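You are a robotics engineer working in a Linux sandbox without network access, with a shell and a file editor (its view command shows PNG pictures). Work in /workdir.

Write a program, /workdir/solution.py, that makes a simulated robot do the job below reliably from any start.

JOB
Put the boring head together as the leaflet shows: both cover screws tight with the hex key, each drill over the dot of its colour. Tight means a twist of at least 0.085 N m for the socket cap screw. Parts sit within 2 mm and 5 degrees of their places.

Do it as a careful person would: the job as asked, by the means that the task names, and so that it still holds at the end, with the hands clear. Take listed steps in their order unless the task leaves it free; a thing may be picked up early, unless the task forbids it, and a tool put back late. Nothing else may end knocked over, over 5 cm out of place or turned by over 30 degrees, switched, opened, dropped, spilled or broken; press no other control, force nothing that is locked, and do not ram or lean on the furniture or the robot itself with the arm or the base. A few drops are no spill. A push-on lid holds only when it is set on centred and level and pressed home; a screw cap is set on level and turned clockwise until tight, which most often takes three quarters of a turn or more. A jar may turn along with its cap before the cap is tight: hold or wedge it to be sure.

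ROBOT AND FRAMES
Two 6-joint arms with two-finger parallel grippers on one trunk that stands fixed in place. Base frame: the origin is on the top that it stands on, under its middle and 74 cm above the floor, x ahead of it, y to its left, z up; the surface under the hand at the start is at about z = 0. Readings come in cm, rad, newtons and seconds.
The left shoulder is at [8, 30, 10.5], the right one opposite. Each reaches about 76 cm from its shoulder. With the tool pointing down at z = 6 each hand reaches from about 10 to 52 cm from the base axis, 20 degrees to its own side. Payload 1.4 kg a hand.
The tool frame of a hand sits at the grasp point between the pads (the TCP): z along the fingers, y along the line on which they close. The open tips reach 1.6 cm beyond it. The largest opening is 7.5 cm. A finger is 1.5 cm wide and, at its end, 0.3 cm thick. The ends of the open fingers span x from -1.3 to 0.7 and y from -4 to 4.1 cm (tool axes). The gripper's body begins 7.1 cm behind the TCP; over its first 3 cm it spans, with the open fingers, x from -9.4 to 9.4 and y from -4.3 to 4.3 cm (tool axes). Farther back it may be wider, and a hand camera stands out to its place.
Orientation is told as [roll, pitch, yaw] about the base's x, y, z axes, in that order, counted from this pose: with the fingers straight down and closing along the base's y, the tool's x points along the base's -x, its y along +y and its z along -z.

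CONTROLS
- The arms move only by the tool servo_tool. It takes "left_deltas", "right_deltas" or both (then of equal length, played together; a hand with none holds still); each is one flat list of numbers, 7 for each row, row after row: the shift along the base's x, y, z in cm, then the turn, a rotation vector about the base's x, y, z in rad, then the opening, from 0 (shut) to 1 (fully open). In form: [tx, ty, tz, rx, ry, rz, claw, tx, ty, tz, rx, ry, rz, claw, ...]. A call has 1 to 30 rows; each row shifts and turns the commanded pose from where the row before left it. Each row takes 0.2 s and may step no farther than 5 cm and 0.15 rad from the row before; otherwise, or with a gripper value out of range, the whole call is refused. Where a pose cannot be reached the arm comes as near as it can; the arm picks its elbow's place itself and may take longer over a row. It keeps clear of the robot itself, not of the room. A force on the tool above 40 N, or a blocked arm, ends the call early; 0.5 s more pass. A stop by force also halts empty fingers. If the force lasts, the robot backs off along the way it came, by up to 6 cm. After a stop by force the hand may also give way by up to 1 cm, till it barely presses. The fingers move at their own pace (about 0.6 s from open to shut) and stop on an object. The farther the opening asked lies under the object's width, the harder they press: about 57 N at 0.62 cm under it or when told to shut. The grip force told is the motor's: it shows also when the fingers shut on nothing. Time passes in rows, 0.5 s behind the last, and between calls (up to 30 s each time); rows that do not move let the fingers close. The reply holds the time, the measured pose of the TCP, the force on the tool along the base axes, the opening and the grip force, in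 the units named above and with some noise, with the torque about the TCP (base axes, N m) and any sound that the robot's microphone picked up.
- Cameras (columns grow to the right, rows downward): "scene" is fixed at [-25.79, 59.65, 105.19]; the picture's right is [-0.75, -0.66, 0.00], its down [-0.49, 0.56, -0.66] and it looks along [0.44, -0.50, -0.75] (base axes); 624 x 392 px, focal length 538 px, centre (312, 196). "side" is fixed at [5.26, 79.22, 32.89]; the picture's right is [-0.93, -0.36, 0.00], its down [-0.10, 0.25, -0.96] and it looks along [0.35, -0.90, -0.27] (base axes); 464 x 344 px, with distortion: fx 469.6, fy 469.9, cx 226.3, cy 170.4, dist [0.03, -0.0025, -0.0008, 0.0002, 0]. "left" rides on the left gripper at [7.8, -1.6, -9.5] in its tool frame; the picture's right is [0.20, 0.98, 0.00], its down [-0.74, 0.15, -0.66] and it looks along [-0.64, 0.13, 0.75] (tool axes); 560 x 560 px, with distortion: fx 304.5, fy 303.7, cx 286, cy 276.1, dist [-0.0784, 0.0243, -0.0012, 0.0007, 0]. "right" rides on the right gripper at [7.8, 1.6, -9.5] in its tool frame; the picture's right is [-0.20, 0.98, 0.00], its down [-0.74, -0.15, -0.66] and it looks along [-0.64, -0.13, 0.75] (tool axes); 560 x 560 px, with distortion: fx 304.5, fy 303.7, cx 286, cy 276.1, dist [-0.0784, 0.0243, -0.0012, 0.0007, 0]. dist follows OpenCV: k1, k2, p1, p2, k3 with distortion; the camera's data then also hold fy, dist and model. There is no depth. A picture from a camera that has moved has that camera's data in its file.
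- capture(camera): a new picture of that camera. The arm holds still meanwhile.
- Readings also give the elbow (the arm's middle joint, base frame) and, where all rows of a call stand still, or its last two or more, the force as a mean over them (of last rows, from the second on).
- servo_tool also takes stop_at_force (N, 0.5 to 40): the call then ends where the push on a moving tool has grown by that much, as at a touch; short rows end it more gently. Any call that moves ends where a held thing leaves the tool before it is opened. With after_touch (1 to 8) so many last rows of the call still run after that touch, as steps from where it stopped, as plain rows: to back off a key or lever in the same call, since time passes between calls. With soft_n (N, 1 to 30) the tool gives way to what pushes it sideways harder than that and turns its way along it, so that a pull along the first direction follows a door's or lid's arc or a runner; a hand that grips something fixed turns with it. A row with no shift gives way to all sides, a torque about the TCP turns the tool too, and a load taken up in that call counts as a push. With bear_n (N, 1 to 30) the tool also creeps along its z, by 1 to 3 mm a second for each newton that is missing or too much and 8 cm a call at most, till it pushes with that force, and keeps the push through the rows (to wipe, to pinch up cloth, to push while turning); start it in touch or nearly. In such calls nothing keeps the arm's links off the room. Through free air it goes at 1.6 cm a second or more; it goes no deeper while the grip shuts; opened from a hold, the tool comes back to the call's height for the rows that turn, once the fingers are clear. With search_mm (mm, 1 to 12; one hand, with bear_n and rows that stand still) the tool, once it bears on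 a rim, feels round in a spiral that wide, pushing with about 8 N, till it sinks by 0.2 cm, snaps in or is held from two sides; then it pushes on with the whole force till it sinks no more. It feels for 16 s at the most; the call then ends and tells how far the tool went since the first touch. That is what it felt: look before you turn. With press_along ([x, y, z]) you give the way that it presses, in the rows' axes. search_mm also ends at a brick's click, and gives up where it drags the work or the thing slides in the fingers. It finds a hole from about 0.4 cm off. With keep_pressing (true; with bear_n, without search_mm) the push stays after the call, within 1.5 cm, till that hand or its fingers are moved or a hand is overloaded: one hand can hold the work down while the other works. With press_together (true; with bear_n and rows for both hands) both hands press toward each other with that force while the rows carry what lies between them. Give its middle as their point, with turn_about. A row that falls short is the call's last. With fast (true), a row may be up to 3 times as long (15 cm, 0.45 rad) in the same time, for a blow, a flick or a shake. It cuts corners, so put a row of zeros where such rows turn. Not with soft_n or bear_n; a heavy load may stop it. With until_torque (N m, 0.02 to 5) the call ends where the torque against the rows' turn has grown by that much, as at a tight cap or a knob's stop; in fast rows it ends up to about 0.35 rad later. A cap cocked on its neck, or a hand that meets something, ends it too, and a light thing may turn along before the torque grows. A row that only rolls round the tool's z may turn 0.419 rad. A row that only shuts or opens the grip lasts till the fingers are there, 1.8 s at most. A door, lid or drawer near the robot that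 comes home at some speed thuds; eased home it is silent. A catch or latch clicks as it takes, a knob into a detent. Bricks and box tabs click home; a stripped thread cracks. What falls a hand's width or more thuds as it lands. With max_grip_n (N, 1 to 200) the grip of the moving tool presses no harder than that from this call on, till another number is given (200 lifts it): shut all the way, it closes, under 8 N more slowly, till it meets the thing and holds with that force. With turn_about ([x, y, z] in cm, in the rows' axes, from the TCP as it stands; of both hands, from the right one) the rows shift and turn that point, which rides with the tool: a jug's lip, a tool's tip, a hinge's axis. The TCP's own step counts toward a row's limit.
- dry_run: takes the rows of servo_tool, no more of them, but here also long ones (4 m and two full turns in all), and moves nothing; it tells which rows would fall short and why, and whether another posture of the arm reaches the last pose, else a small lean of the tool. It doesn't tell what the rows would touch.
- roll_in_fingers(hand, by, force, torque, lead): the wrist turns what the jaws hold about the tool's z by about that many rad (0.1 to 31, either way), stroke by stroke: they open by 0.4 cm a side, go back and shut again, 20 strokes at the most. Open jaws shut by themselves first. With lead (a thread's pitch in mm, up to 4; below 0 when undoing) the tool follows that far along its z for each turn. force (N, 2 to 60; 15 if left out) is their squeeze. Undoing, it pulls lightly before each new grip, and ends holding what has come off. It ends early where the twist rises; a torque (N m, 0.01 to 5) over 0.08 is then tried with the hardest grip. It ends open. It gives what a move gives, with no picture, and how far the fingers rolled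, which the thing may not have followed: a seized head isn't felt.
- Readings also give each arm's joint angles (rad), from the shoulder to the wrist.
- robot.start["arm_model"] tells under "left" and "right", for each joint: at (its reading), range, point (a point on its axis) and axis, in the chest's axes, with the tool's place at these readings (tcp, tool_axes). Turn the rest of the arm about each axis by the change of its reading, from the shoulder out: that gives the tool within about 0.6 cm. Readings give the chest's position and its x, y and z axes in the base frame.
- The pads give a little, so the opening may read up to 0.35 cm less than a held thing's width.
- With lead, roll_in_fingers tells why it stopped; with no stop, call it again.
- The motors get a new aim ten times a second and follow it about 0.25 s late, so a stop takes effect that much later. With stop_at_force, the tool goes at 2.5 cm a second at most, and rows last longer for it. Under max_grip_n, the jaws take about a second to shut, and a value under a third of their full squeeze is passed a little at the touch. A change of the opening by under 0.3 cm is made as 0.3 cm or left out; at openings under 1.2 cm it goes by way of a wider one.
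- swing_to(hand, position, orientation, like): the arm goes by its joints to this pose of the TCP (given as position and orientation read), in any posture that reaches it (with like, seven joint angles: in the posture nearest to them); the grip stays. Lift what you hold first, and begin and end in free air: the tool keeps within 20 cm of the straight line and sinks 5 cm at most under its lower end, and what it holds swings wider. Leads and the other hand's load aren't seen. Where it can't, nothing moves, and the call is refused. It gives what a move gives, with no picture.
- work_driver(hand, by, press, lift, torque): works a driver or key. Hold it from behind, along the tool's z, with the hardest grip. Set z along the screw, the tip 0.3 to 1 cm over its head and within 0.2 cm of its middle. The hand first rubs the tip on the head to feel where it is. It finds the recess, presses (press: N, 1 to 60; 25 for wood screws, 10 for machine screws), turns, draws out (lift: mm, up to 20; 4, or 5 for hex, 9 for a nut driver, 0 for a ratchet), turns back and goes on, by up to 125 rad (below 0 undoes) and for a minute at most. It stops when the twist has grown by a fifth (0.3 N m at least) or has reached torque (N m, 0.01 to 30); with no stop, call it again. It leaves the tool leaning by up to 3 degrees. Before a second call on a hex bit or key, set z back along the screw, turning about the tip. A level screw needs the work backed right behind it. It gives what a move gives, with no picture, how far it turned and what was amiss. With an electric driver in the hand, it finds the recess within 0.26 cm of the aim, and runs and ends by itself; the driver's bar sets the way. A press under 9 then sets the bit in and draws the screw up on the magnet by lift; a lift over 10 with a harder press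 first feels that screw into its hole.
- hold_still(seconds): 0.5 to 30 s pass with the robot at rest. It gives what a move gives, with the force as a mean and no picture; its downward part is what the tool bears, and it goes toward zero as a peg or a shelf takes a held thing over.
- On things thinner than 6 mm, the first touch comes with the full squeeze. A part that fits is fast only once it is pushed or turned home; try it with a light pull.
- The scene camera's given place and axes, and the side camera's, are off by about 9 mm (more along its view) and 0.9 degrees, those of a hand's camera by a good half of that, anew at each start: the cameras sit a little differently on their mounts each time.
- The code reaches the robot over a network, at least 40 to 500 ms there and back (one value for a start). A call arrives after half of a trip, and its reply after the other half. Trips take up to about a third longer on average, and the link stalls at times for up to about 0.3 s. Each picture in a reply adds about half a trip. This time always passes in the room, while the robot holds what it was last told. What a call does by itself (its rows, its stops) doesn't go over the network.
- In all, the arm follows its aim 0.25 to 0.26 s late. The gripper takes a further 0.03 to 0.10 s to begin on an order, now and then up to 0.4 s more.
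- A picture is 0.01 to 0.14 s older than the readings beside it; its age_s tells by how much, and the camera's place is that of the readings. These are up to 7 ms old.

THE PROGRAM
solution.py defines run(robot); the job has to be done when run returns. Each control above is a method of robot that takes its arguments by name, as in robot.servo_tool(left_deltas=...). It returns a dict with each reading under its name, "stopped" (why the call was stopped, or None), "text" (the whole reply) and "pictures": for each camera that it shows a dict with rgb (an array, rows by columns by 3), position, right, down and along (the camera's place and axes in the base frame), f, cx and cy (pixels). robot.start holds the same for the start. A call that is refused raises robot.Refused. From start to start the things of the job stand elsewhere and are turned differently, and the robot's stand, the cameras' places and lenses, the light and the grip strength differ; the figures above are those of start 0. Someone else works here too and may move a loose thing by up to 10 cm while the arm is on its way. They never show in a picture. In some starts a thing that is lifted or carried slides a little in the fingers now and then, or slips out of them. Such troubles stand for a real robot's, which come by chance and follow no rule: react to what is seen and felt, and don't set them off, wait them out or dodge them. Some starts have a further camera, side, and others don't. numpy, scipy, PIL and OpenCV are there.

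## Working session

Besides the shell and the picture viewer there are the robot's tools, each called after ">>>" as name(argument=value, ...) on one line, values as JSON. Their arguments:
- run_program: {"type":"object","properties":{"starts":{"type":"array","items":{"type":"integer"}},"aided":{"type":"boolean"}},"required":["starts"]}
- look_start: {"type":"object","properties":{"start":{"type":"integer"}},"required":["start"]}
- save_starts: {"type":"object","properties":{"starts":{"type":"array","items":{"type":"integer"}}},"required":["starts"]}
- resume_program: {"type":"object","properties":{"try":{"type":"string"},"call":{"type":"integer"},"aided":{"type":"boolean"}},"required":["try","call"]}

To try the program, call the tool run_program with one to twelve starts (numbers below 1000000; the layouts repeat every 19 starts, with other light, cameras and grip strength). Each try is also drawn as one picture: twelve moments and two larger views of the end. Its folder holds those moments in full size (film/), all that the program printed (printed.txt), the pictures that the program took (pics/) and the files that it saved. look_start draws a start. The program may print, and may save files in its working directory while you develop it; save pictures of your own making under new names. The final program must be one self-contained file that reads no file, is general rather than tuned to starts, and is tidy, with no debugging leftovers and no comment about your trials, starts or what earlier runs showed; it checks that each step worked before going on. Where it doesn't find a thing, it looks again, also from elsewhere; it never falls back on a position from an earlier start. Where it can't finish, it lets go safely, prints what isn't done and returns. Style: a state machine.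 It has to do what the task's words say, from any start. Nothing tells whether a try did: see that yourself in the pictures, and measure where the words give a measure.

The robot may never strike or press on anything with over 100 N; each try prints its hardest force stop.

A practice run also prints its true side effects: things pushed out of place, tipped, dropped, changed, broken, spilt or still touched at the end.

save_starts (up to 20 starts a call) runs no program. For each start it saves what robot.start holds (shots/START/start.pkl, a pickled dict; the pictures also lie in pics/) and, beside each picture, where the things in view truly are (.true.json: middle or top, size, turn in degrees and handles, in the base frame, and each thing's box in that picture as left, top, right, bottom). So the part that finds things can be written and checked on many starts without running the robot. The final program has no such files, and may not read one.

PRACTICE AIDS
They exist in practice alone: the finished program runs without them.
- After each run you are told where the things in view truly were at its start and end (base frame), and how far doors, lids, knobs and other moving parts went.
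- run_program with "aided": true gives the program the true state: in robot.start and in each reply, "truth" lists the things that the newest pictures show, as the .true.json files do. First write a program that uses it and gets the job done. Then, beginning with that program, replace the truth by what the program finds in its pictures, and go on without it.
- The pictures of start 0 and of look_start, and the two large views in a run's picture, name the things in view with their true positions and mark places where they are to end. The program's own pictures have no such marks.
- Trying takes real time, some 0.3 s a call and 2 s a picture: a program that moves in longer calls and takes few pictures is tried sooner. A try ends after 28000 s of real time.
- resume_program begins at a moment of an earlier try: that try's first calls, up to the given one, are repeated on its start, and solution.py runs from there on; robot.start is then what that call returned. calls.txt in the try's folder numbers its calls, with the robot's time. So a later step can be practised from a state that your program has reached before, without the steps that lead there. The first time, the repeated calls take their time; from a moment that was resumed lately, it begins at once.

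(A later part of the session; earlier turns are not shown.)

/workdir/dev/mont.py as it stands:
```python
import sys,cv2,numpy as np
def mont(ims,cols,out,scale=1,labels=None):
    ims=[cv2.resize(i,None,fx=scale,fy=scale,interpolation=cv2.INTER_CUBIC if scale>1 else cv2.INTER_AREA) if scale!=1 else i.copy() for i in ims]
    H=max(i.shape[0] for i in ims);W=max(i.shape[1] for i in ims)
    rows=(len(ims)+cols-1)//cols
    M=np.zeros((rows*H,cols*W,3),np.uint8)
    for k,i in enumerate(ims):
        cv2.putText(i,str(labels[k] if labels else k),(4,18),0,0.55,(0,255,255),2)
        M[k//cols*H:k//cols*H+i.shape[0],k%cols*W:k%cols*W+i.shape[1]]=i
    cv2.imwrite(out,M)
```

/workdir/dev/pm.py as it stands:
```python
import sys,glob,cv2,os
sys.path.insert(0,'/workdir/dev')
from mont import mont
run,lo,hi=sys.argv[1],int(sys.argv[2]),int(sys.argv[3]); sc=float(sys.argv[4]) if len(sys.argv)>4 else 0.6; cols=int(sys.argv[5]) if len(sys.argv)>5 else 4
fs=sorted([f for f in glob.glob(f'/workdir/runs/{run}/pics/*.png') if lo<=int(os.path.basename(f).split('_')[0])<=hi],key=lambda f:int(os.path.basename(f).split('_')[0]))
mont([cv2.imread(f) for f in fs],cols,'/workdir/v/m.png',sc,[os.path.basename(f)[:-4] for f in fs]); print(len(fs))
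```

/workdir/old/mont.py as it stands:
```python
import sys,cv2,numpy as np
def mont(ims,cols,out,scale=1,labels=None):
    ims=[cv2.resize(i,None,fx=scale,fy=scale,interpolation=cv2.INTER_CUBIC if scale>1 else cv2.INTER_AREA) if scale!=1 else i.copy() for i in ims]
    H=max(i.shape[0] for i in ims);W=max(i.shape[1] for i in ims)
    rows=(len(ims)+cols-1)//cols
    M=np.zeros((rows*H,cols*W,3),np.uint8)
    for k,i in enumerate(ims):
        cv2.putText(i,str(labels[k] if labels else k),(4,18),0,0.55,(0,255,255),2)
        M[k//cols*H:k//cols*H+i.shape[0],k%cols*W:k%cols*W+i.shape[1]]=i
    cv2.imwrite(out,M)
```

View /workdir/v/m.png

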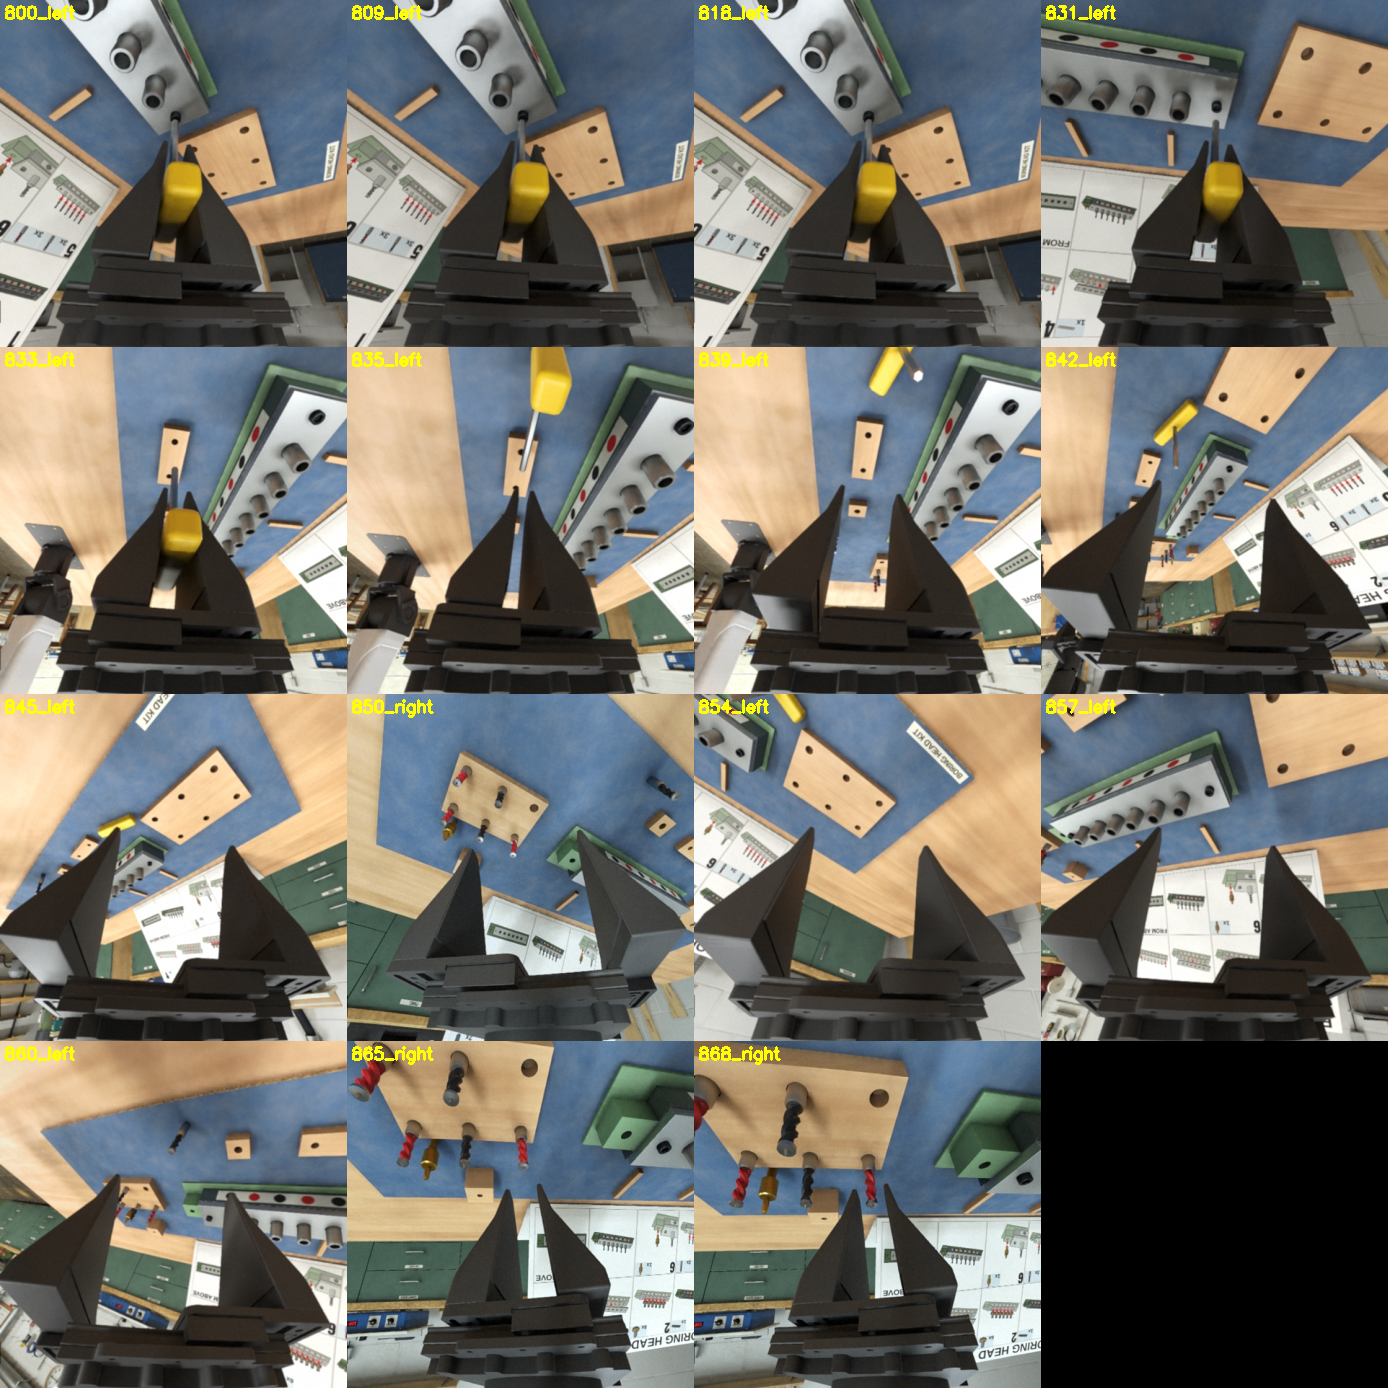

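```bash
cd /workdir; ls runs/034_start92/pics | grep png | sort -n | awk -F_ '$1>1150' | tr '\n' ' '; awk '$2>1480' runs/034_start92/calls.txt | grep capture | awk '{printf "%s@%s ",$1,$2}'
```

```text
1159_right.png 1162_right.png 1165_right.png 1169_right.png 1172_right.png 1175_right.png 1178_right.png 1182_right.png 1193_right.png 1196_right.png 1200_right.png 1203_right.png 1206_right.png 1209_right.png 1212_right.png 1216_left.png 1220_right.png 1224_right.png 1227_right.png 1231_left.png 1234_left.png 1238_right.png 1241_right.png 1244_right.png 1248_left.png 1251_left.png 1254_left.png 1257_left.png 1260_left.png 1263_left.png 1267_right.png 1270_right.png 1275_left.png 1278_left.png 1282_right.png 1285_right.png 1288_right.png 1292_left.png 1295_left.png 1299_right.png 1302_right.png 1306_left.png 1309_left.png 1312_left.png 1316_right.png 1319_right.png 1324_left.png 1327_left.png 1330_left.png 1334_right.png 1337_right.png 1340_right.png 1344_left.png 1348_right.png 1350_right.png 1354_left.png 1357_left.png 1360_left.png 1363_left.png 1367_right.png 1370_right.png 1373_right.png 1377_left.png 1382_right.png 1385_right.png 1389_left.png 1393_right.png 1396_right.png 1400_left.png 1403_left.png 1406_left.png 1410_right.png 1413_right.png 1416_right.png 1419_right.png 1422_right.png 1425_right.png 1429_left.png 1433_right.png 1436_right.png 1440_right.png 1444_left.png 1447_left.png 1450_left.png 1454_right.png 1457_right.png 1460_right.png 1463_right.png 1467_left.png 1470_left.png 1473_left.png 1477_right.png 1480_right.png 1483_right.png 1486_right.png 1490_left.png 1494_right.png 1497_right.png 1502_left.png 1506_right.png 1136@1481.5 1139@1485.6 1142@1489.6 1145@1493.8 1148@1497.8 1152@1506.7 1156@1512.9 1159@1519.0 1162@1523.2 1166@1533.0 1169@1536.1 1173@1544.9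 1176@1548.8 1179@1555.0 1183@1562.5 1186@1566.9 1189@1572.6 1192@1575.4 1195@1579.6 1198@1583.9 1202@1595.1 1205@1598.2 1209@1608.0 1212@1610.7 1216@1618.5 1219@1622.7 1222@1626.6 1226@1637.9 1229@1640.5 1233@1648.6 1236@1651.2 1240@1658.7 1243@1662.0 1246@1665.6 1250@1677.3 1253@1680.0 1257@1689.6 1260@1692.2 1263@1696.0 1267@1705.9 1270@1709.0 1273@1712.0 1277@1720.3 1281@1726.0 1283@1727.1 1287@1734.5 1290@1738.9 1293@1743.8 1296@1746.8 1300@1754.7 1303@1757.4 1306@1762.3 1310@1771.8 1314@1778.3 1317@1781.7 1321@1790.6 1325@1798.6 1328@1801.8 1332@1812.8 1335@1815.4 1338@1818.8 1342@1828.0 1345@1831.1 1348@1835.4 1351@1840.5 1354@1843.2 1357@1847.4 1361@1856.5 1365@1862.7 1368@1866.7 1371@1870.7 1375@1881.0 1378@1885.0 1381@1888.1 1385@1895.7 1388@1898.6 1391@1903.5 1394@1907.8 1398@1918.7 1401@1923.2 1404@1929.1 1408@1938.3 1411@1941.5 1414@1944.5 1417@1949.3 1421@1958.9 1425@1965.4 1428@1968.9 1432@1978.3 1436@1986.5 
```

```bash
cd /workdir; python dev/pm.py 034_start92 1200 1270 0.5 5
```

```text
22
```

View /workdir/v/m.png

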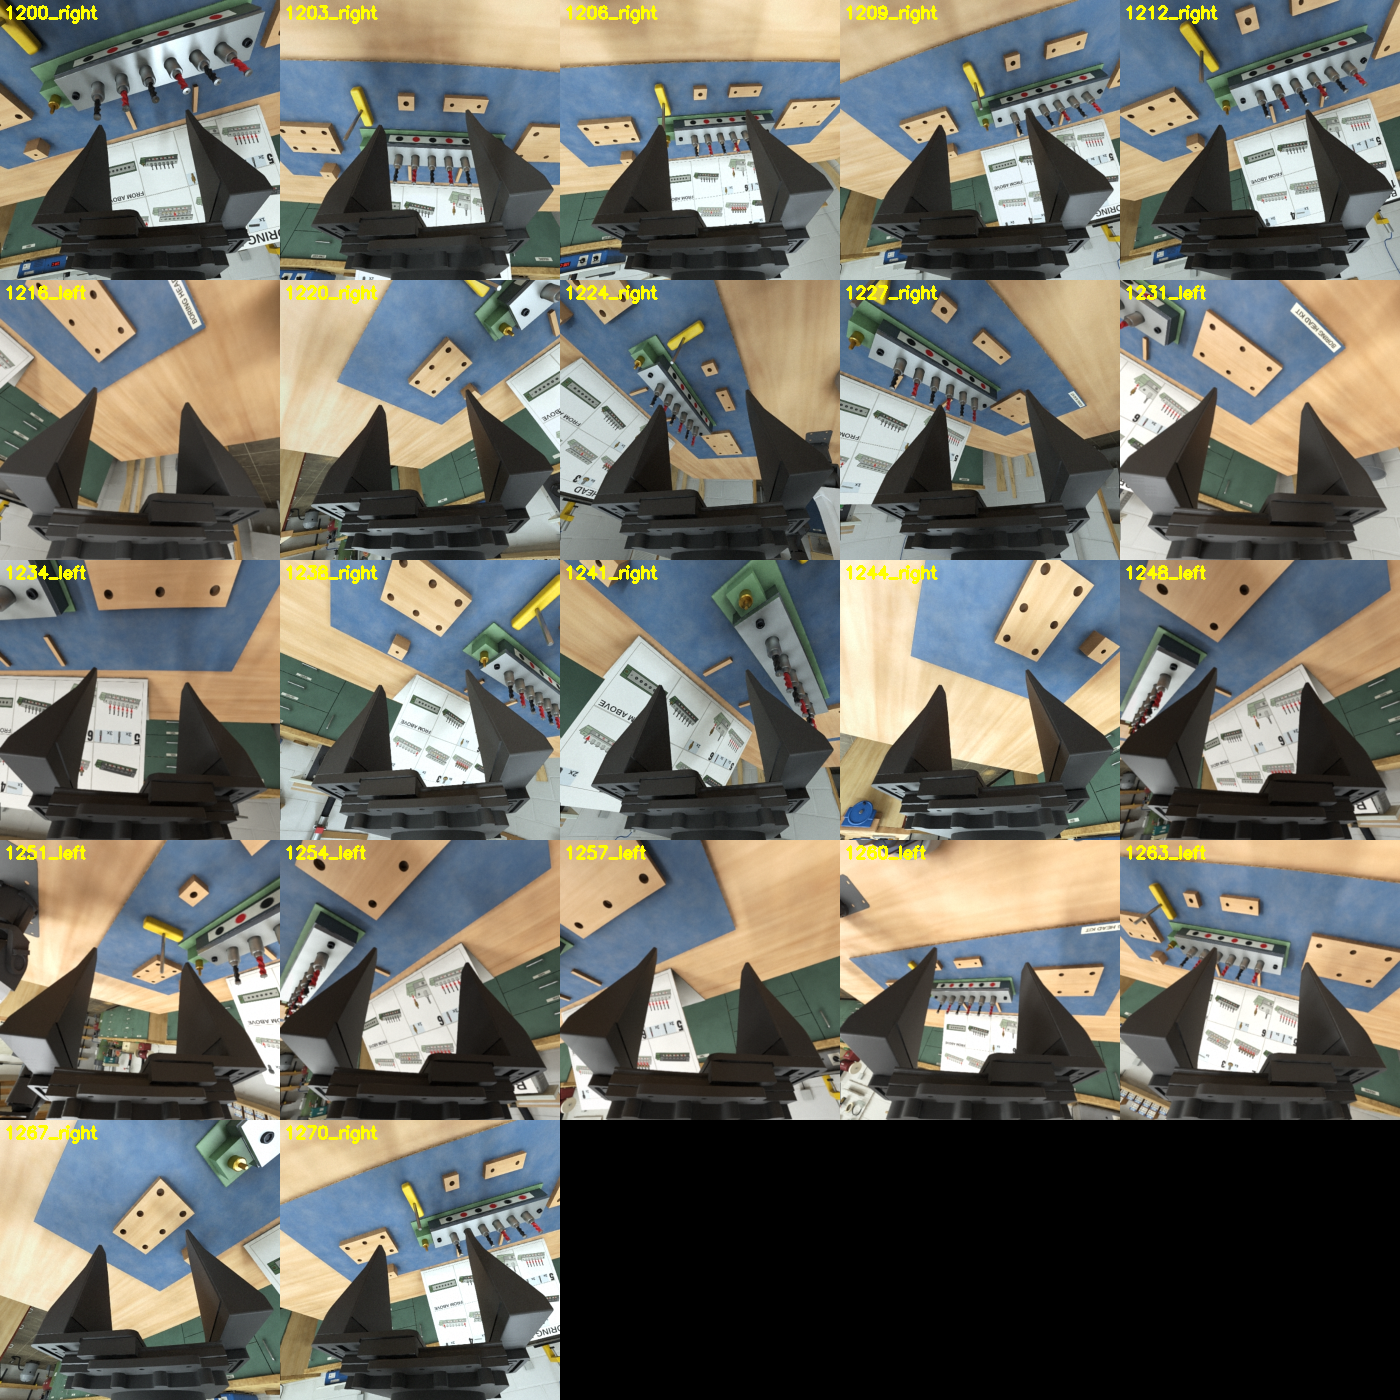

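```bash
cd /workdir; python dev/pm.py 034_start92 1115 1197 0.5 5
```

```text
15
```

View /workdir/v/m.png

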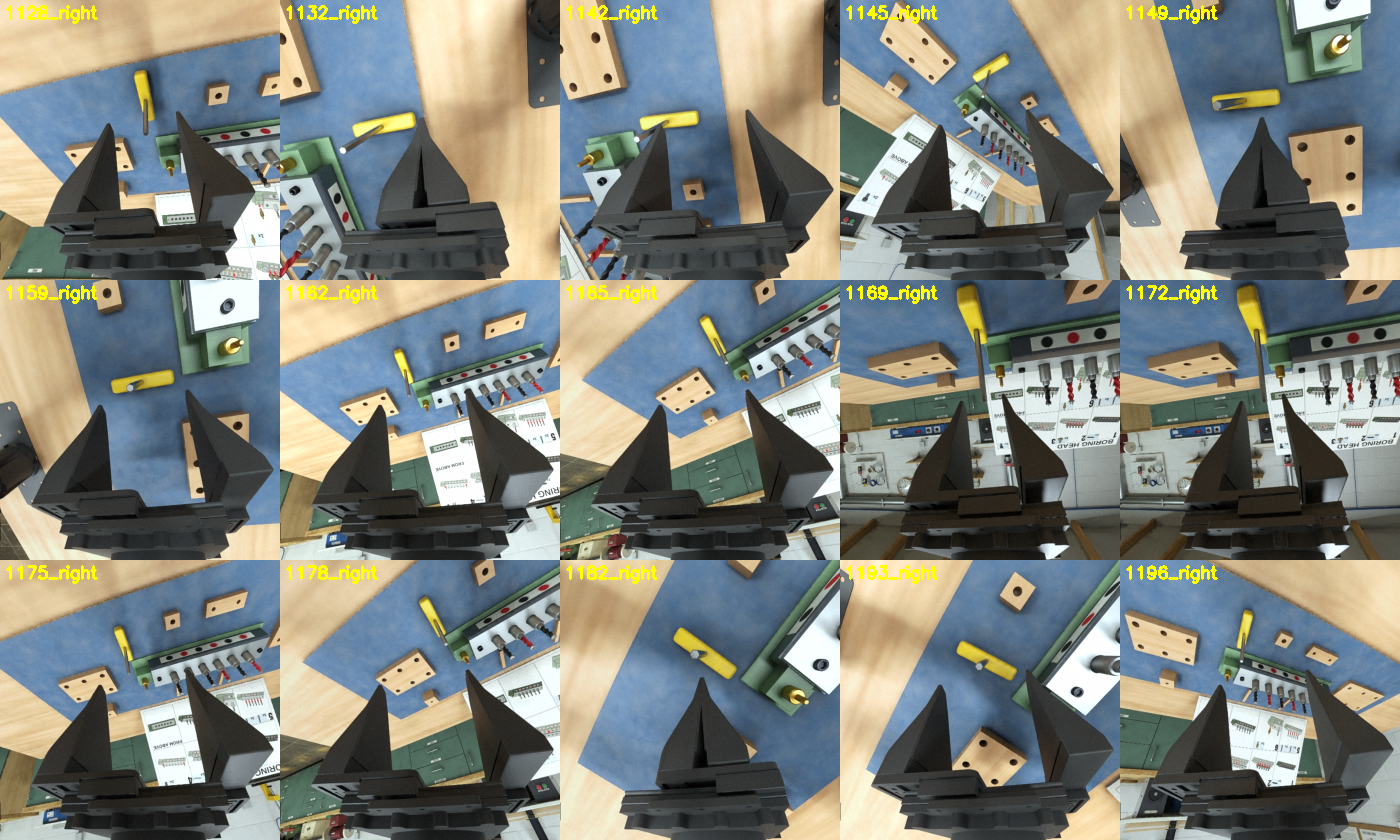

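```bash
cd /workdir; python dev/pm.py 034_start92 1045 1126 0.5 5
```

```text
18
```

View /workdir/v/m.png

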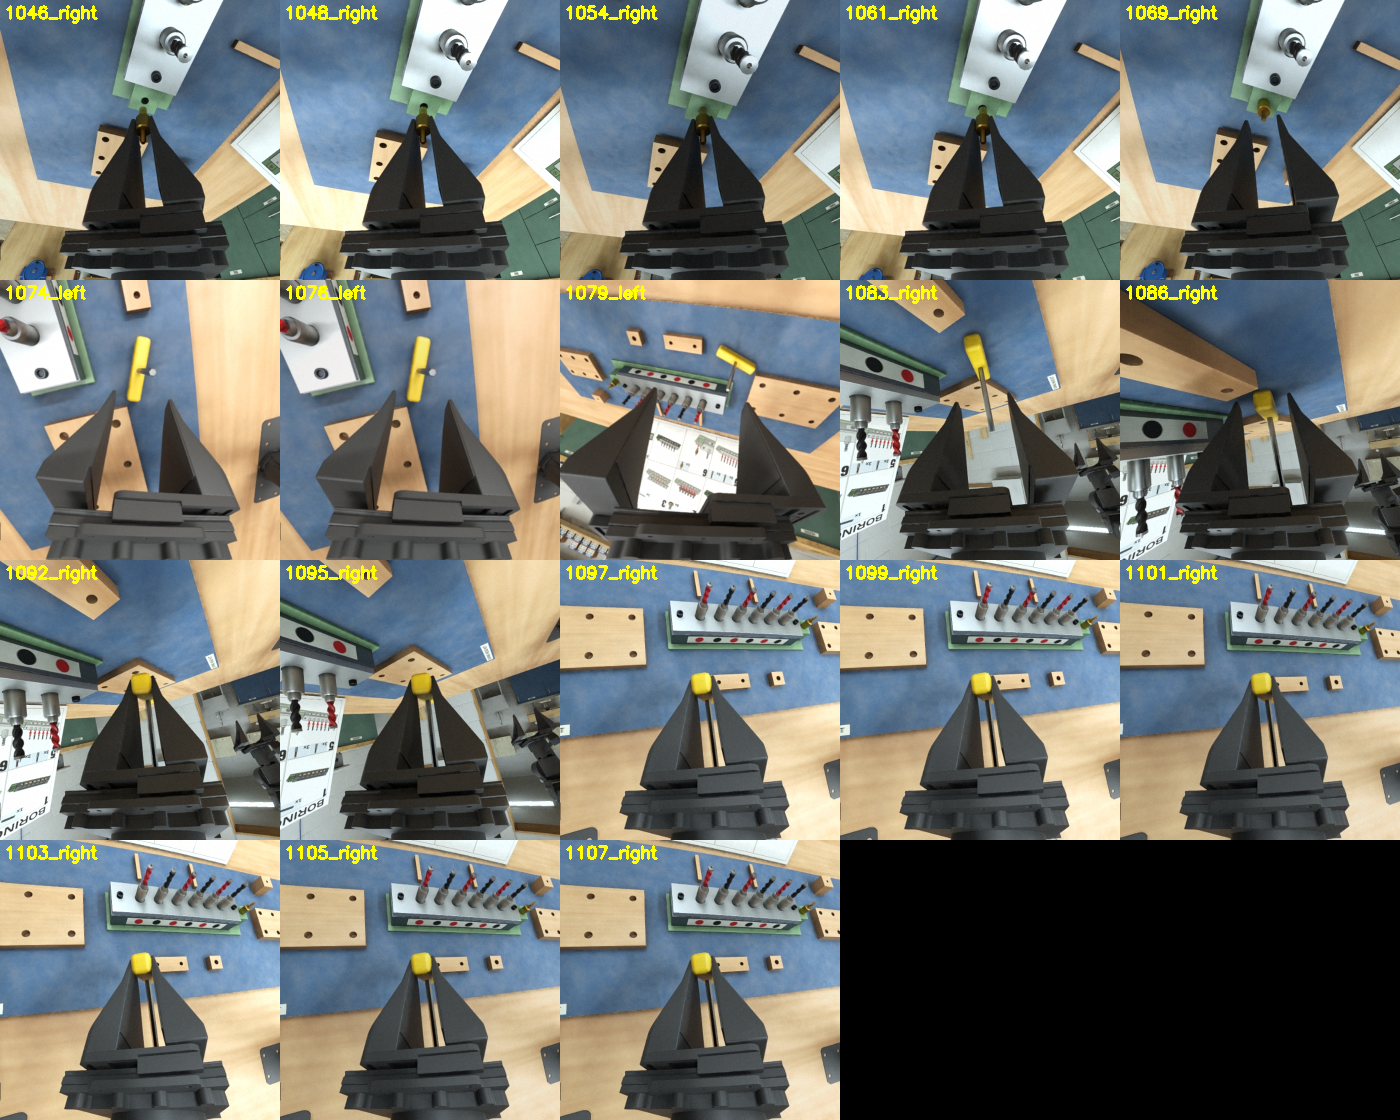

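```bash
cd /workdir; cat dev/e4.py; cat old/stub.py
```

```text
from harness import *
from plan0 import desc, truth_parts
def rd(h):
    r=h.reply; return f"F{np.array(r[h.name+'_wrist_force'])} T{np.array(r[h.name+'_torque'])} w{h.width:.2f}"
def held(h): return ph(h.pose@h.held.pose)
def org(b):
    k=SHOULDERS['left']@inv(b.hands[0].calibration.shoulder); return (32.5 if k[0,3]<35 else 37.5, 5*round(k[1,3]/5))
def truths(b):
    t=Dev.truth
    if not t: return []
    if isinstance(t,dict): t=t.get('things',t)
    return truth_parts([x for x in t if 'centre' in x and 'yaw' in x and 'tilt' in x],org(b))
def err(b,kind,T):
    m=apply(T,kind.middle); c=[p for p in truths(b) if p.kind is kind]
    if not c: return '(no truth)'
    p=min(c,key=lambda p:norm(p.middle-m))
    return f'(err {m-p.middle} true t{math.degrees(tilt_of(p.pose)):.0f})' if norm(p.middle-m)<2 else '(FALSE?)'
def pm(p): return f"{p.kind.name}{p.middle.round(1)}t{math.degrees(tilt_of(p.pose)):.0f}"+('*' if p.seat else '')
def hook(obj,name):
    def deco(f):
        o=getattr(obj,name); setattr(obj,name,lambda *a,**k: f(o,*a,**k))
    return deco
@hook(core,'find_held')
def _(o,b,h,p):
    old=h.held.pose; ok=o(b,h,p); f,g=Dev.all[-2:]; k=shift(z=h.grip.height)
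    dbg('  held',ok,f'firm s{f.support:.2f} n{f.count} slid s{g.support:.2f}',dd(h.held.pose@k,old@k),held(h),err(b,h.held.kind,h.pose@h.held.pose)); return ok
@hook(Hand,'move_to')
def _(o,h,T,**k):
    o(h,T,**k)
    if k.get('touching') and h.held: dbg('    touch',(T@h.held.pose)[:3,3],held(h),rd(h))
@hook(Driver,'turn')
def _(o,d,*a,**k):
    s=o(d,*a,**k); dbg('    turned',bool(s),held(d.hand),f'top {d.top:.2f} c{d.centre} spin {d.spin:.2f}',rd(d.hand)) if k or a[1]<d.top else 0
    return s
@hook(Bench,'take_stock')
def _(o,b,p,*a):
    old={q:q.seat for q in b.parts}; o(b,p,*a)
    s=''.join(f' +{pm(q)}{err(b,q.kind,q.pose)}' for q in b.parts if q not in old)+''.join(f' -{pm(q)}' for q in old if q not in b.parts)
    s+=''.join(f' ={pm(q)}{err(b,q.kind,q.pose)}' for q in old if q in b.parts and old[q] is not q.seat)
    if s or not p.trusted: dbg('  stock',s if p.trusted else 'untrusted')
@hook(Job,'begin')
def _(o,j,part,chain,drives=False):
    dbg('PLAN',j.step,'|',pm(part) if not j.bench.holder else 'held '+part.kind.name,desc(chain)); return o(j,part,chain,drives)
def watch(name):
    @hook(Job,name)
    def _(o,j):
        if name=='choose': os.makedirs(Dev.out+'/s',exist_ok=True); save(j,f'{Dev.out}/s/{Dev.n}.pkl')
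        elif name not in ('stroke','bring','insert'): dbg(name.upper())
        try: return o(j)
        except Trouble as t: dbg('TROUBLE',name,t); raise
for _s in State:
    if _s is not State.DONE: watch(_s.name.lower())
def quick():
    @hook(Job,'stroke')
    def _(o,j):
        j.driver.screw.tight=True; j.hand.rise(1.5); return State.CHOOSE
def go(j,state=State.CHOOSE):
    j.locate=lambda: state; j.run()
def pack(parts): return [(p.kind.name,p.pose,None if p.seat is None else p.seat.housing.seats[p.kind].index(p.seat),p.tight) for p in parts]
@hook(Bench,'look')
def _(o,b,h,**k):
    p=o(b,h,**k)
    with open(Dev.out+'/looks.pkl','ab') as f:
        pickle.dump(dict(n=Dev.n,npic=Dev.npic,hand=h.name,pose=p.pose,trusted=p.trusted,tint=p.tint,mount=h.calibration.mount,width=h.width,org=org(b),
            held=h.held and (h.held.kind.name,h.pose@h.held.pose),parts=pack(b.parts),truth=pack(truths(b)),fixtures=b.surroundings,housing=b.housing.pose),f)
    return p
@hook(Bench,'move_housing')
def _(o,b,T):
    t=[p for p in truths(b) if p.kind is COVER and abs(p.pose[0,3])<2]
    dbg('  housing',T[:2,3],f'{math.degrees(yaw_of(T)):.2f}',t and f'cover {t[0].pose[:2,3]}'); o(b,T)
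@hook(core,'range_by_touch')
def _(o,b,h,z,m):
    old=h.pose@h.held.pose; o(b,h,z,m); dbg('  ranged',dd(h.pose@h.held.pose,old),f's{Dev.last.support:.2f}',err(b,h.held.kind,h.pose@h.held.pose))
@hook(Job,'nudge')
def _(o,j):
    dbg('  push',pm(j.part),j.push.hand.name,ph(j.push.start),j.push.way,j.push.cost); return o(j)
def chaos(robot,p=0.25,kinds=KINDS,most=4):
    "lets go of held parts on their way, to practise what follows a fall"
    rnd=np.random.default_rng(int(robot.start['pictures']['scene']['rgb'].sum())); n=[0]
    @hook(Bench,'follow')
    def _(o,b,h,path):
        if h.held and h.held.kind in kinds and len(path)>4 and n[0]<most and rnd.random()<(p if h.held.kind is not COVER else 2*p):
            n[0]+=1; h.drive(path[1:rnd.integers(3,len(path))]); dbg('CHAOS',h.held.kind.name,held(h))
            h.open_to(h.width+2); h.open_to(0); raise Trouble('chaos: still held')
        o(b,h,path)
import sys; sys.path.insert(0,'/workdir/dev')
from e4 import *
def run(robot):
    Dev.limit=2600; launch(robot, lambda r: Job(r).run())
```

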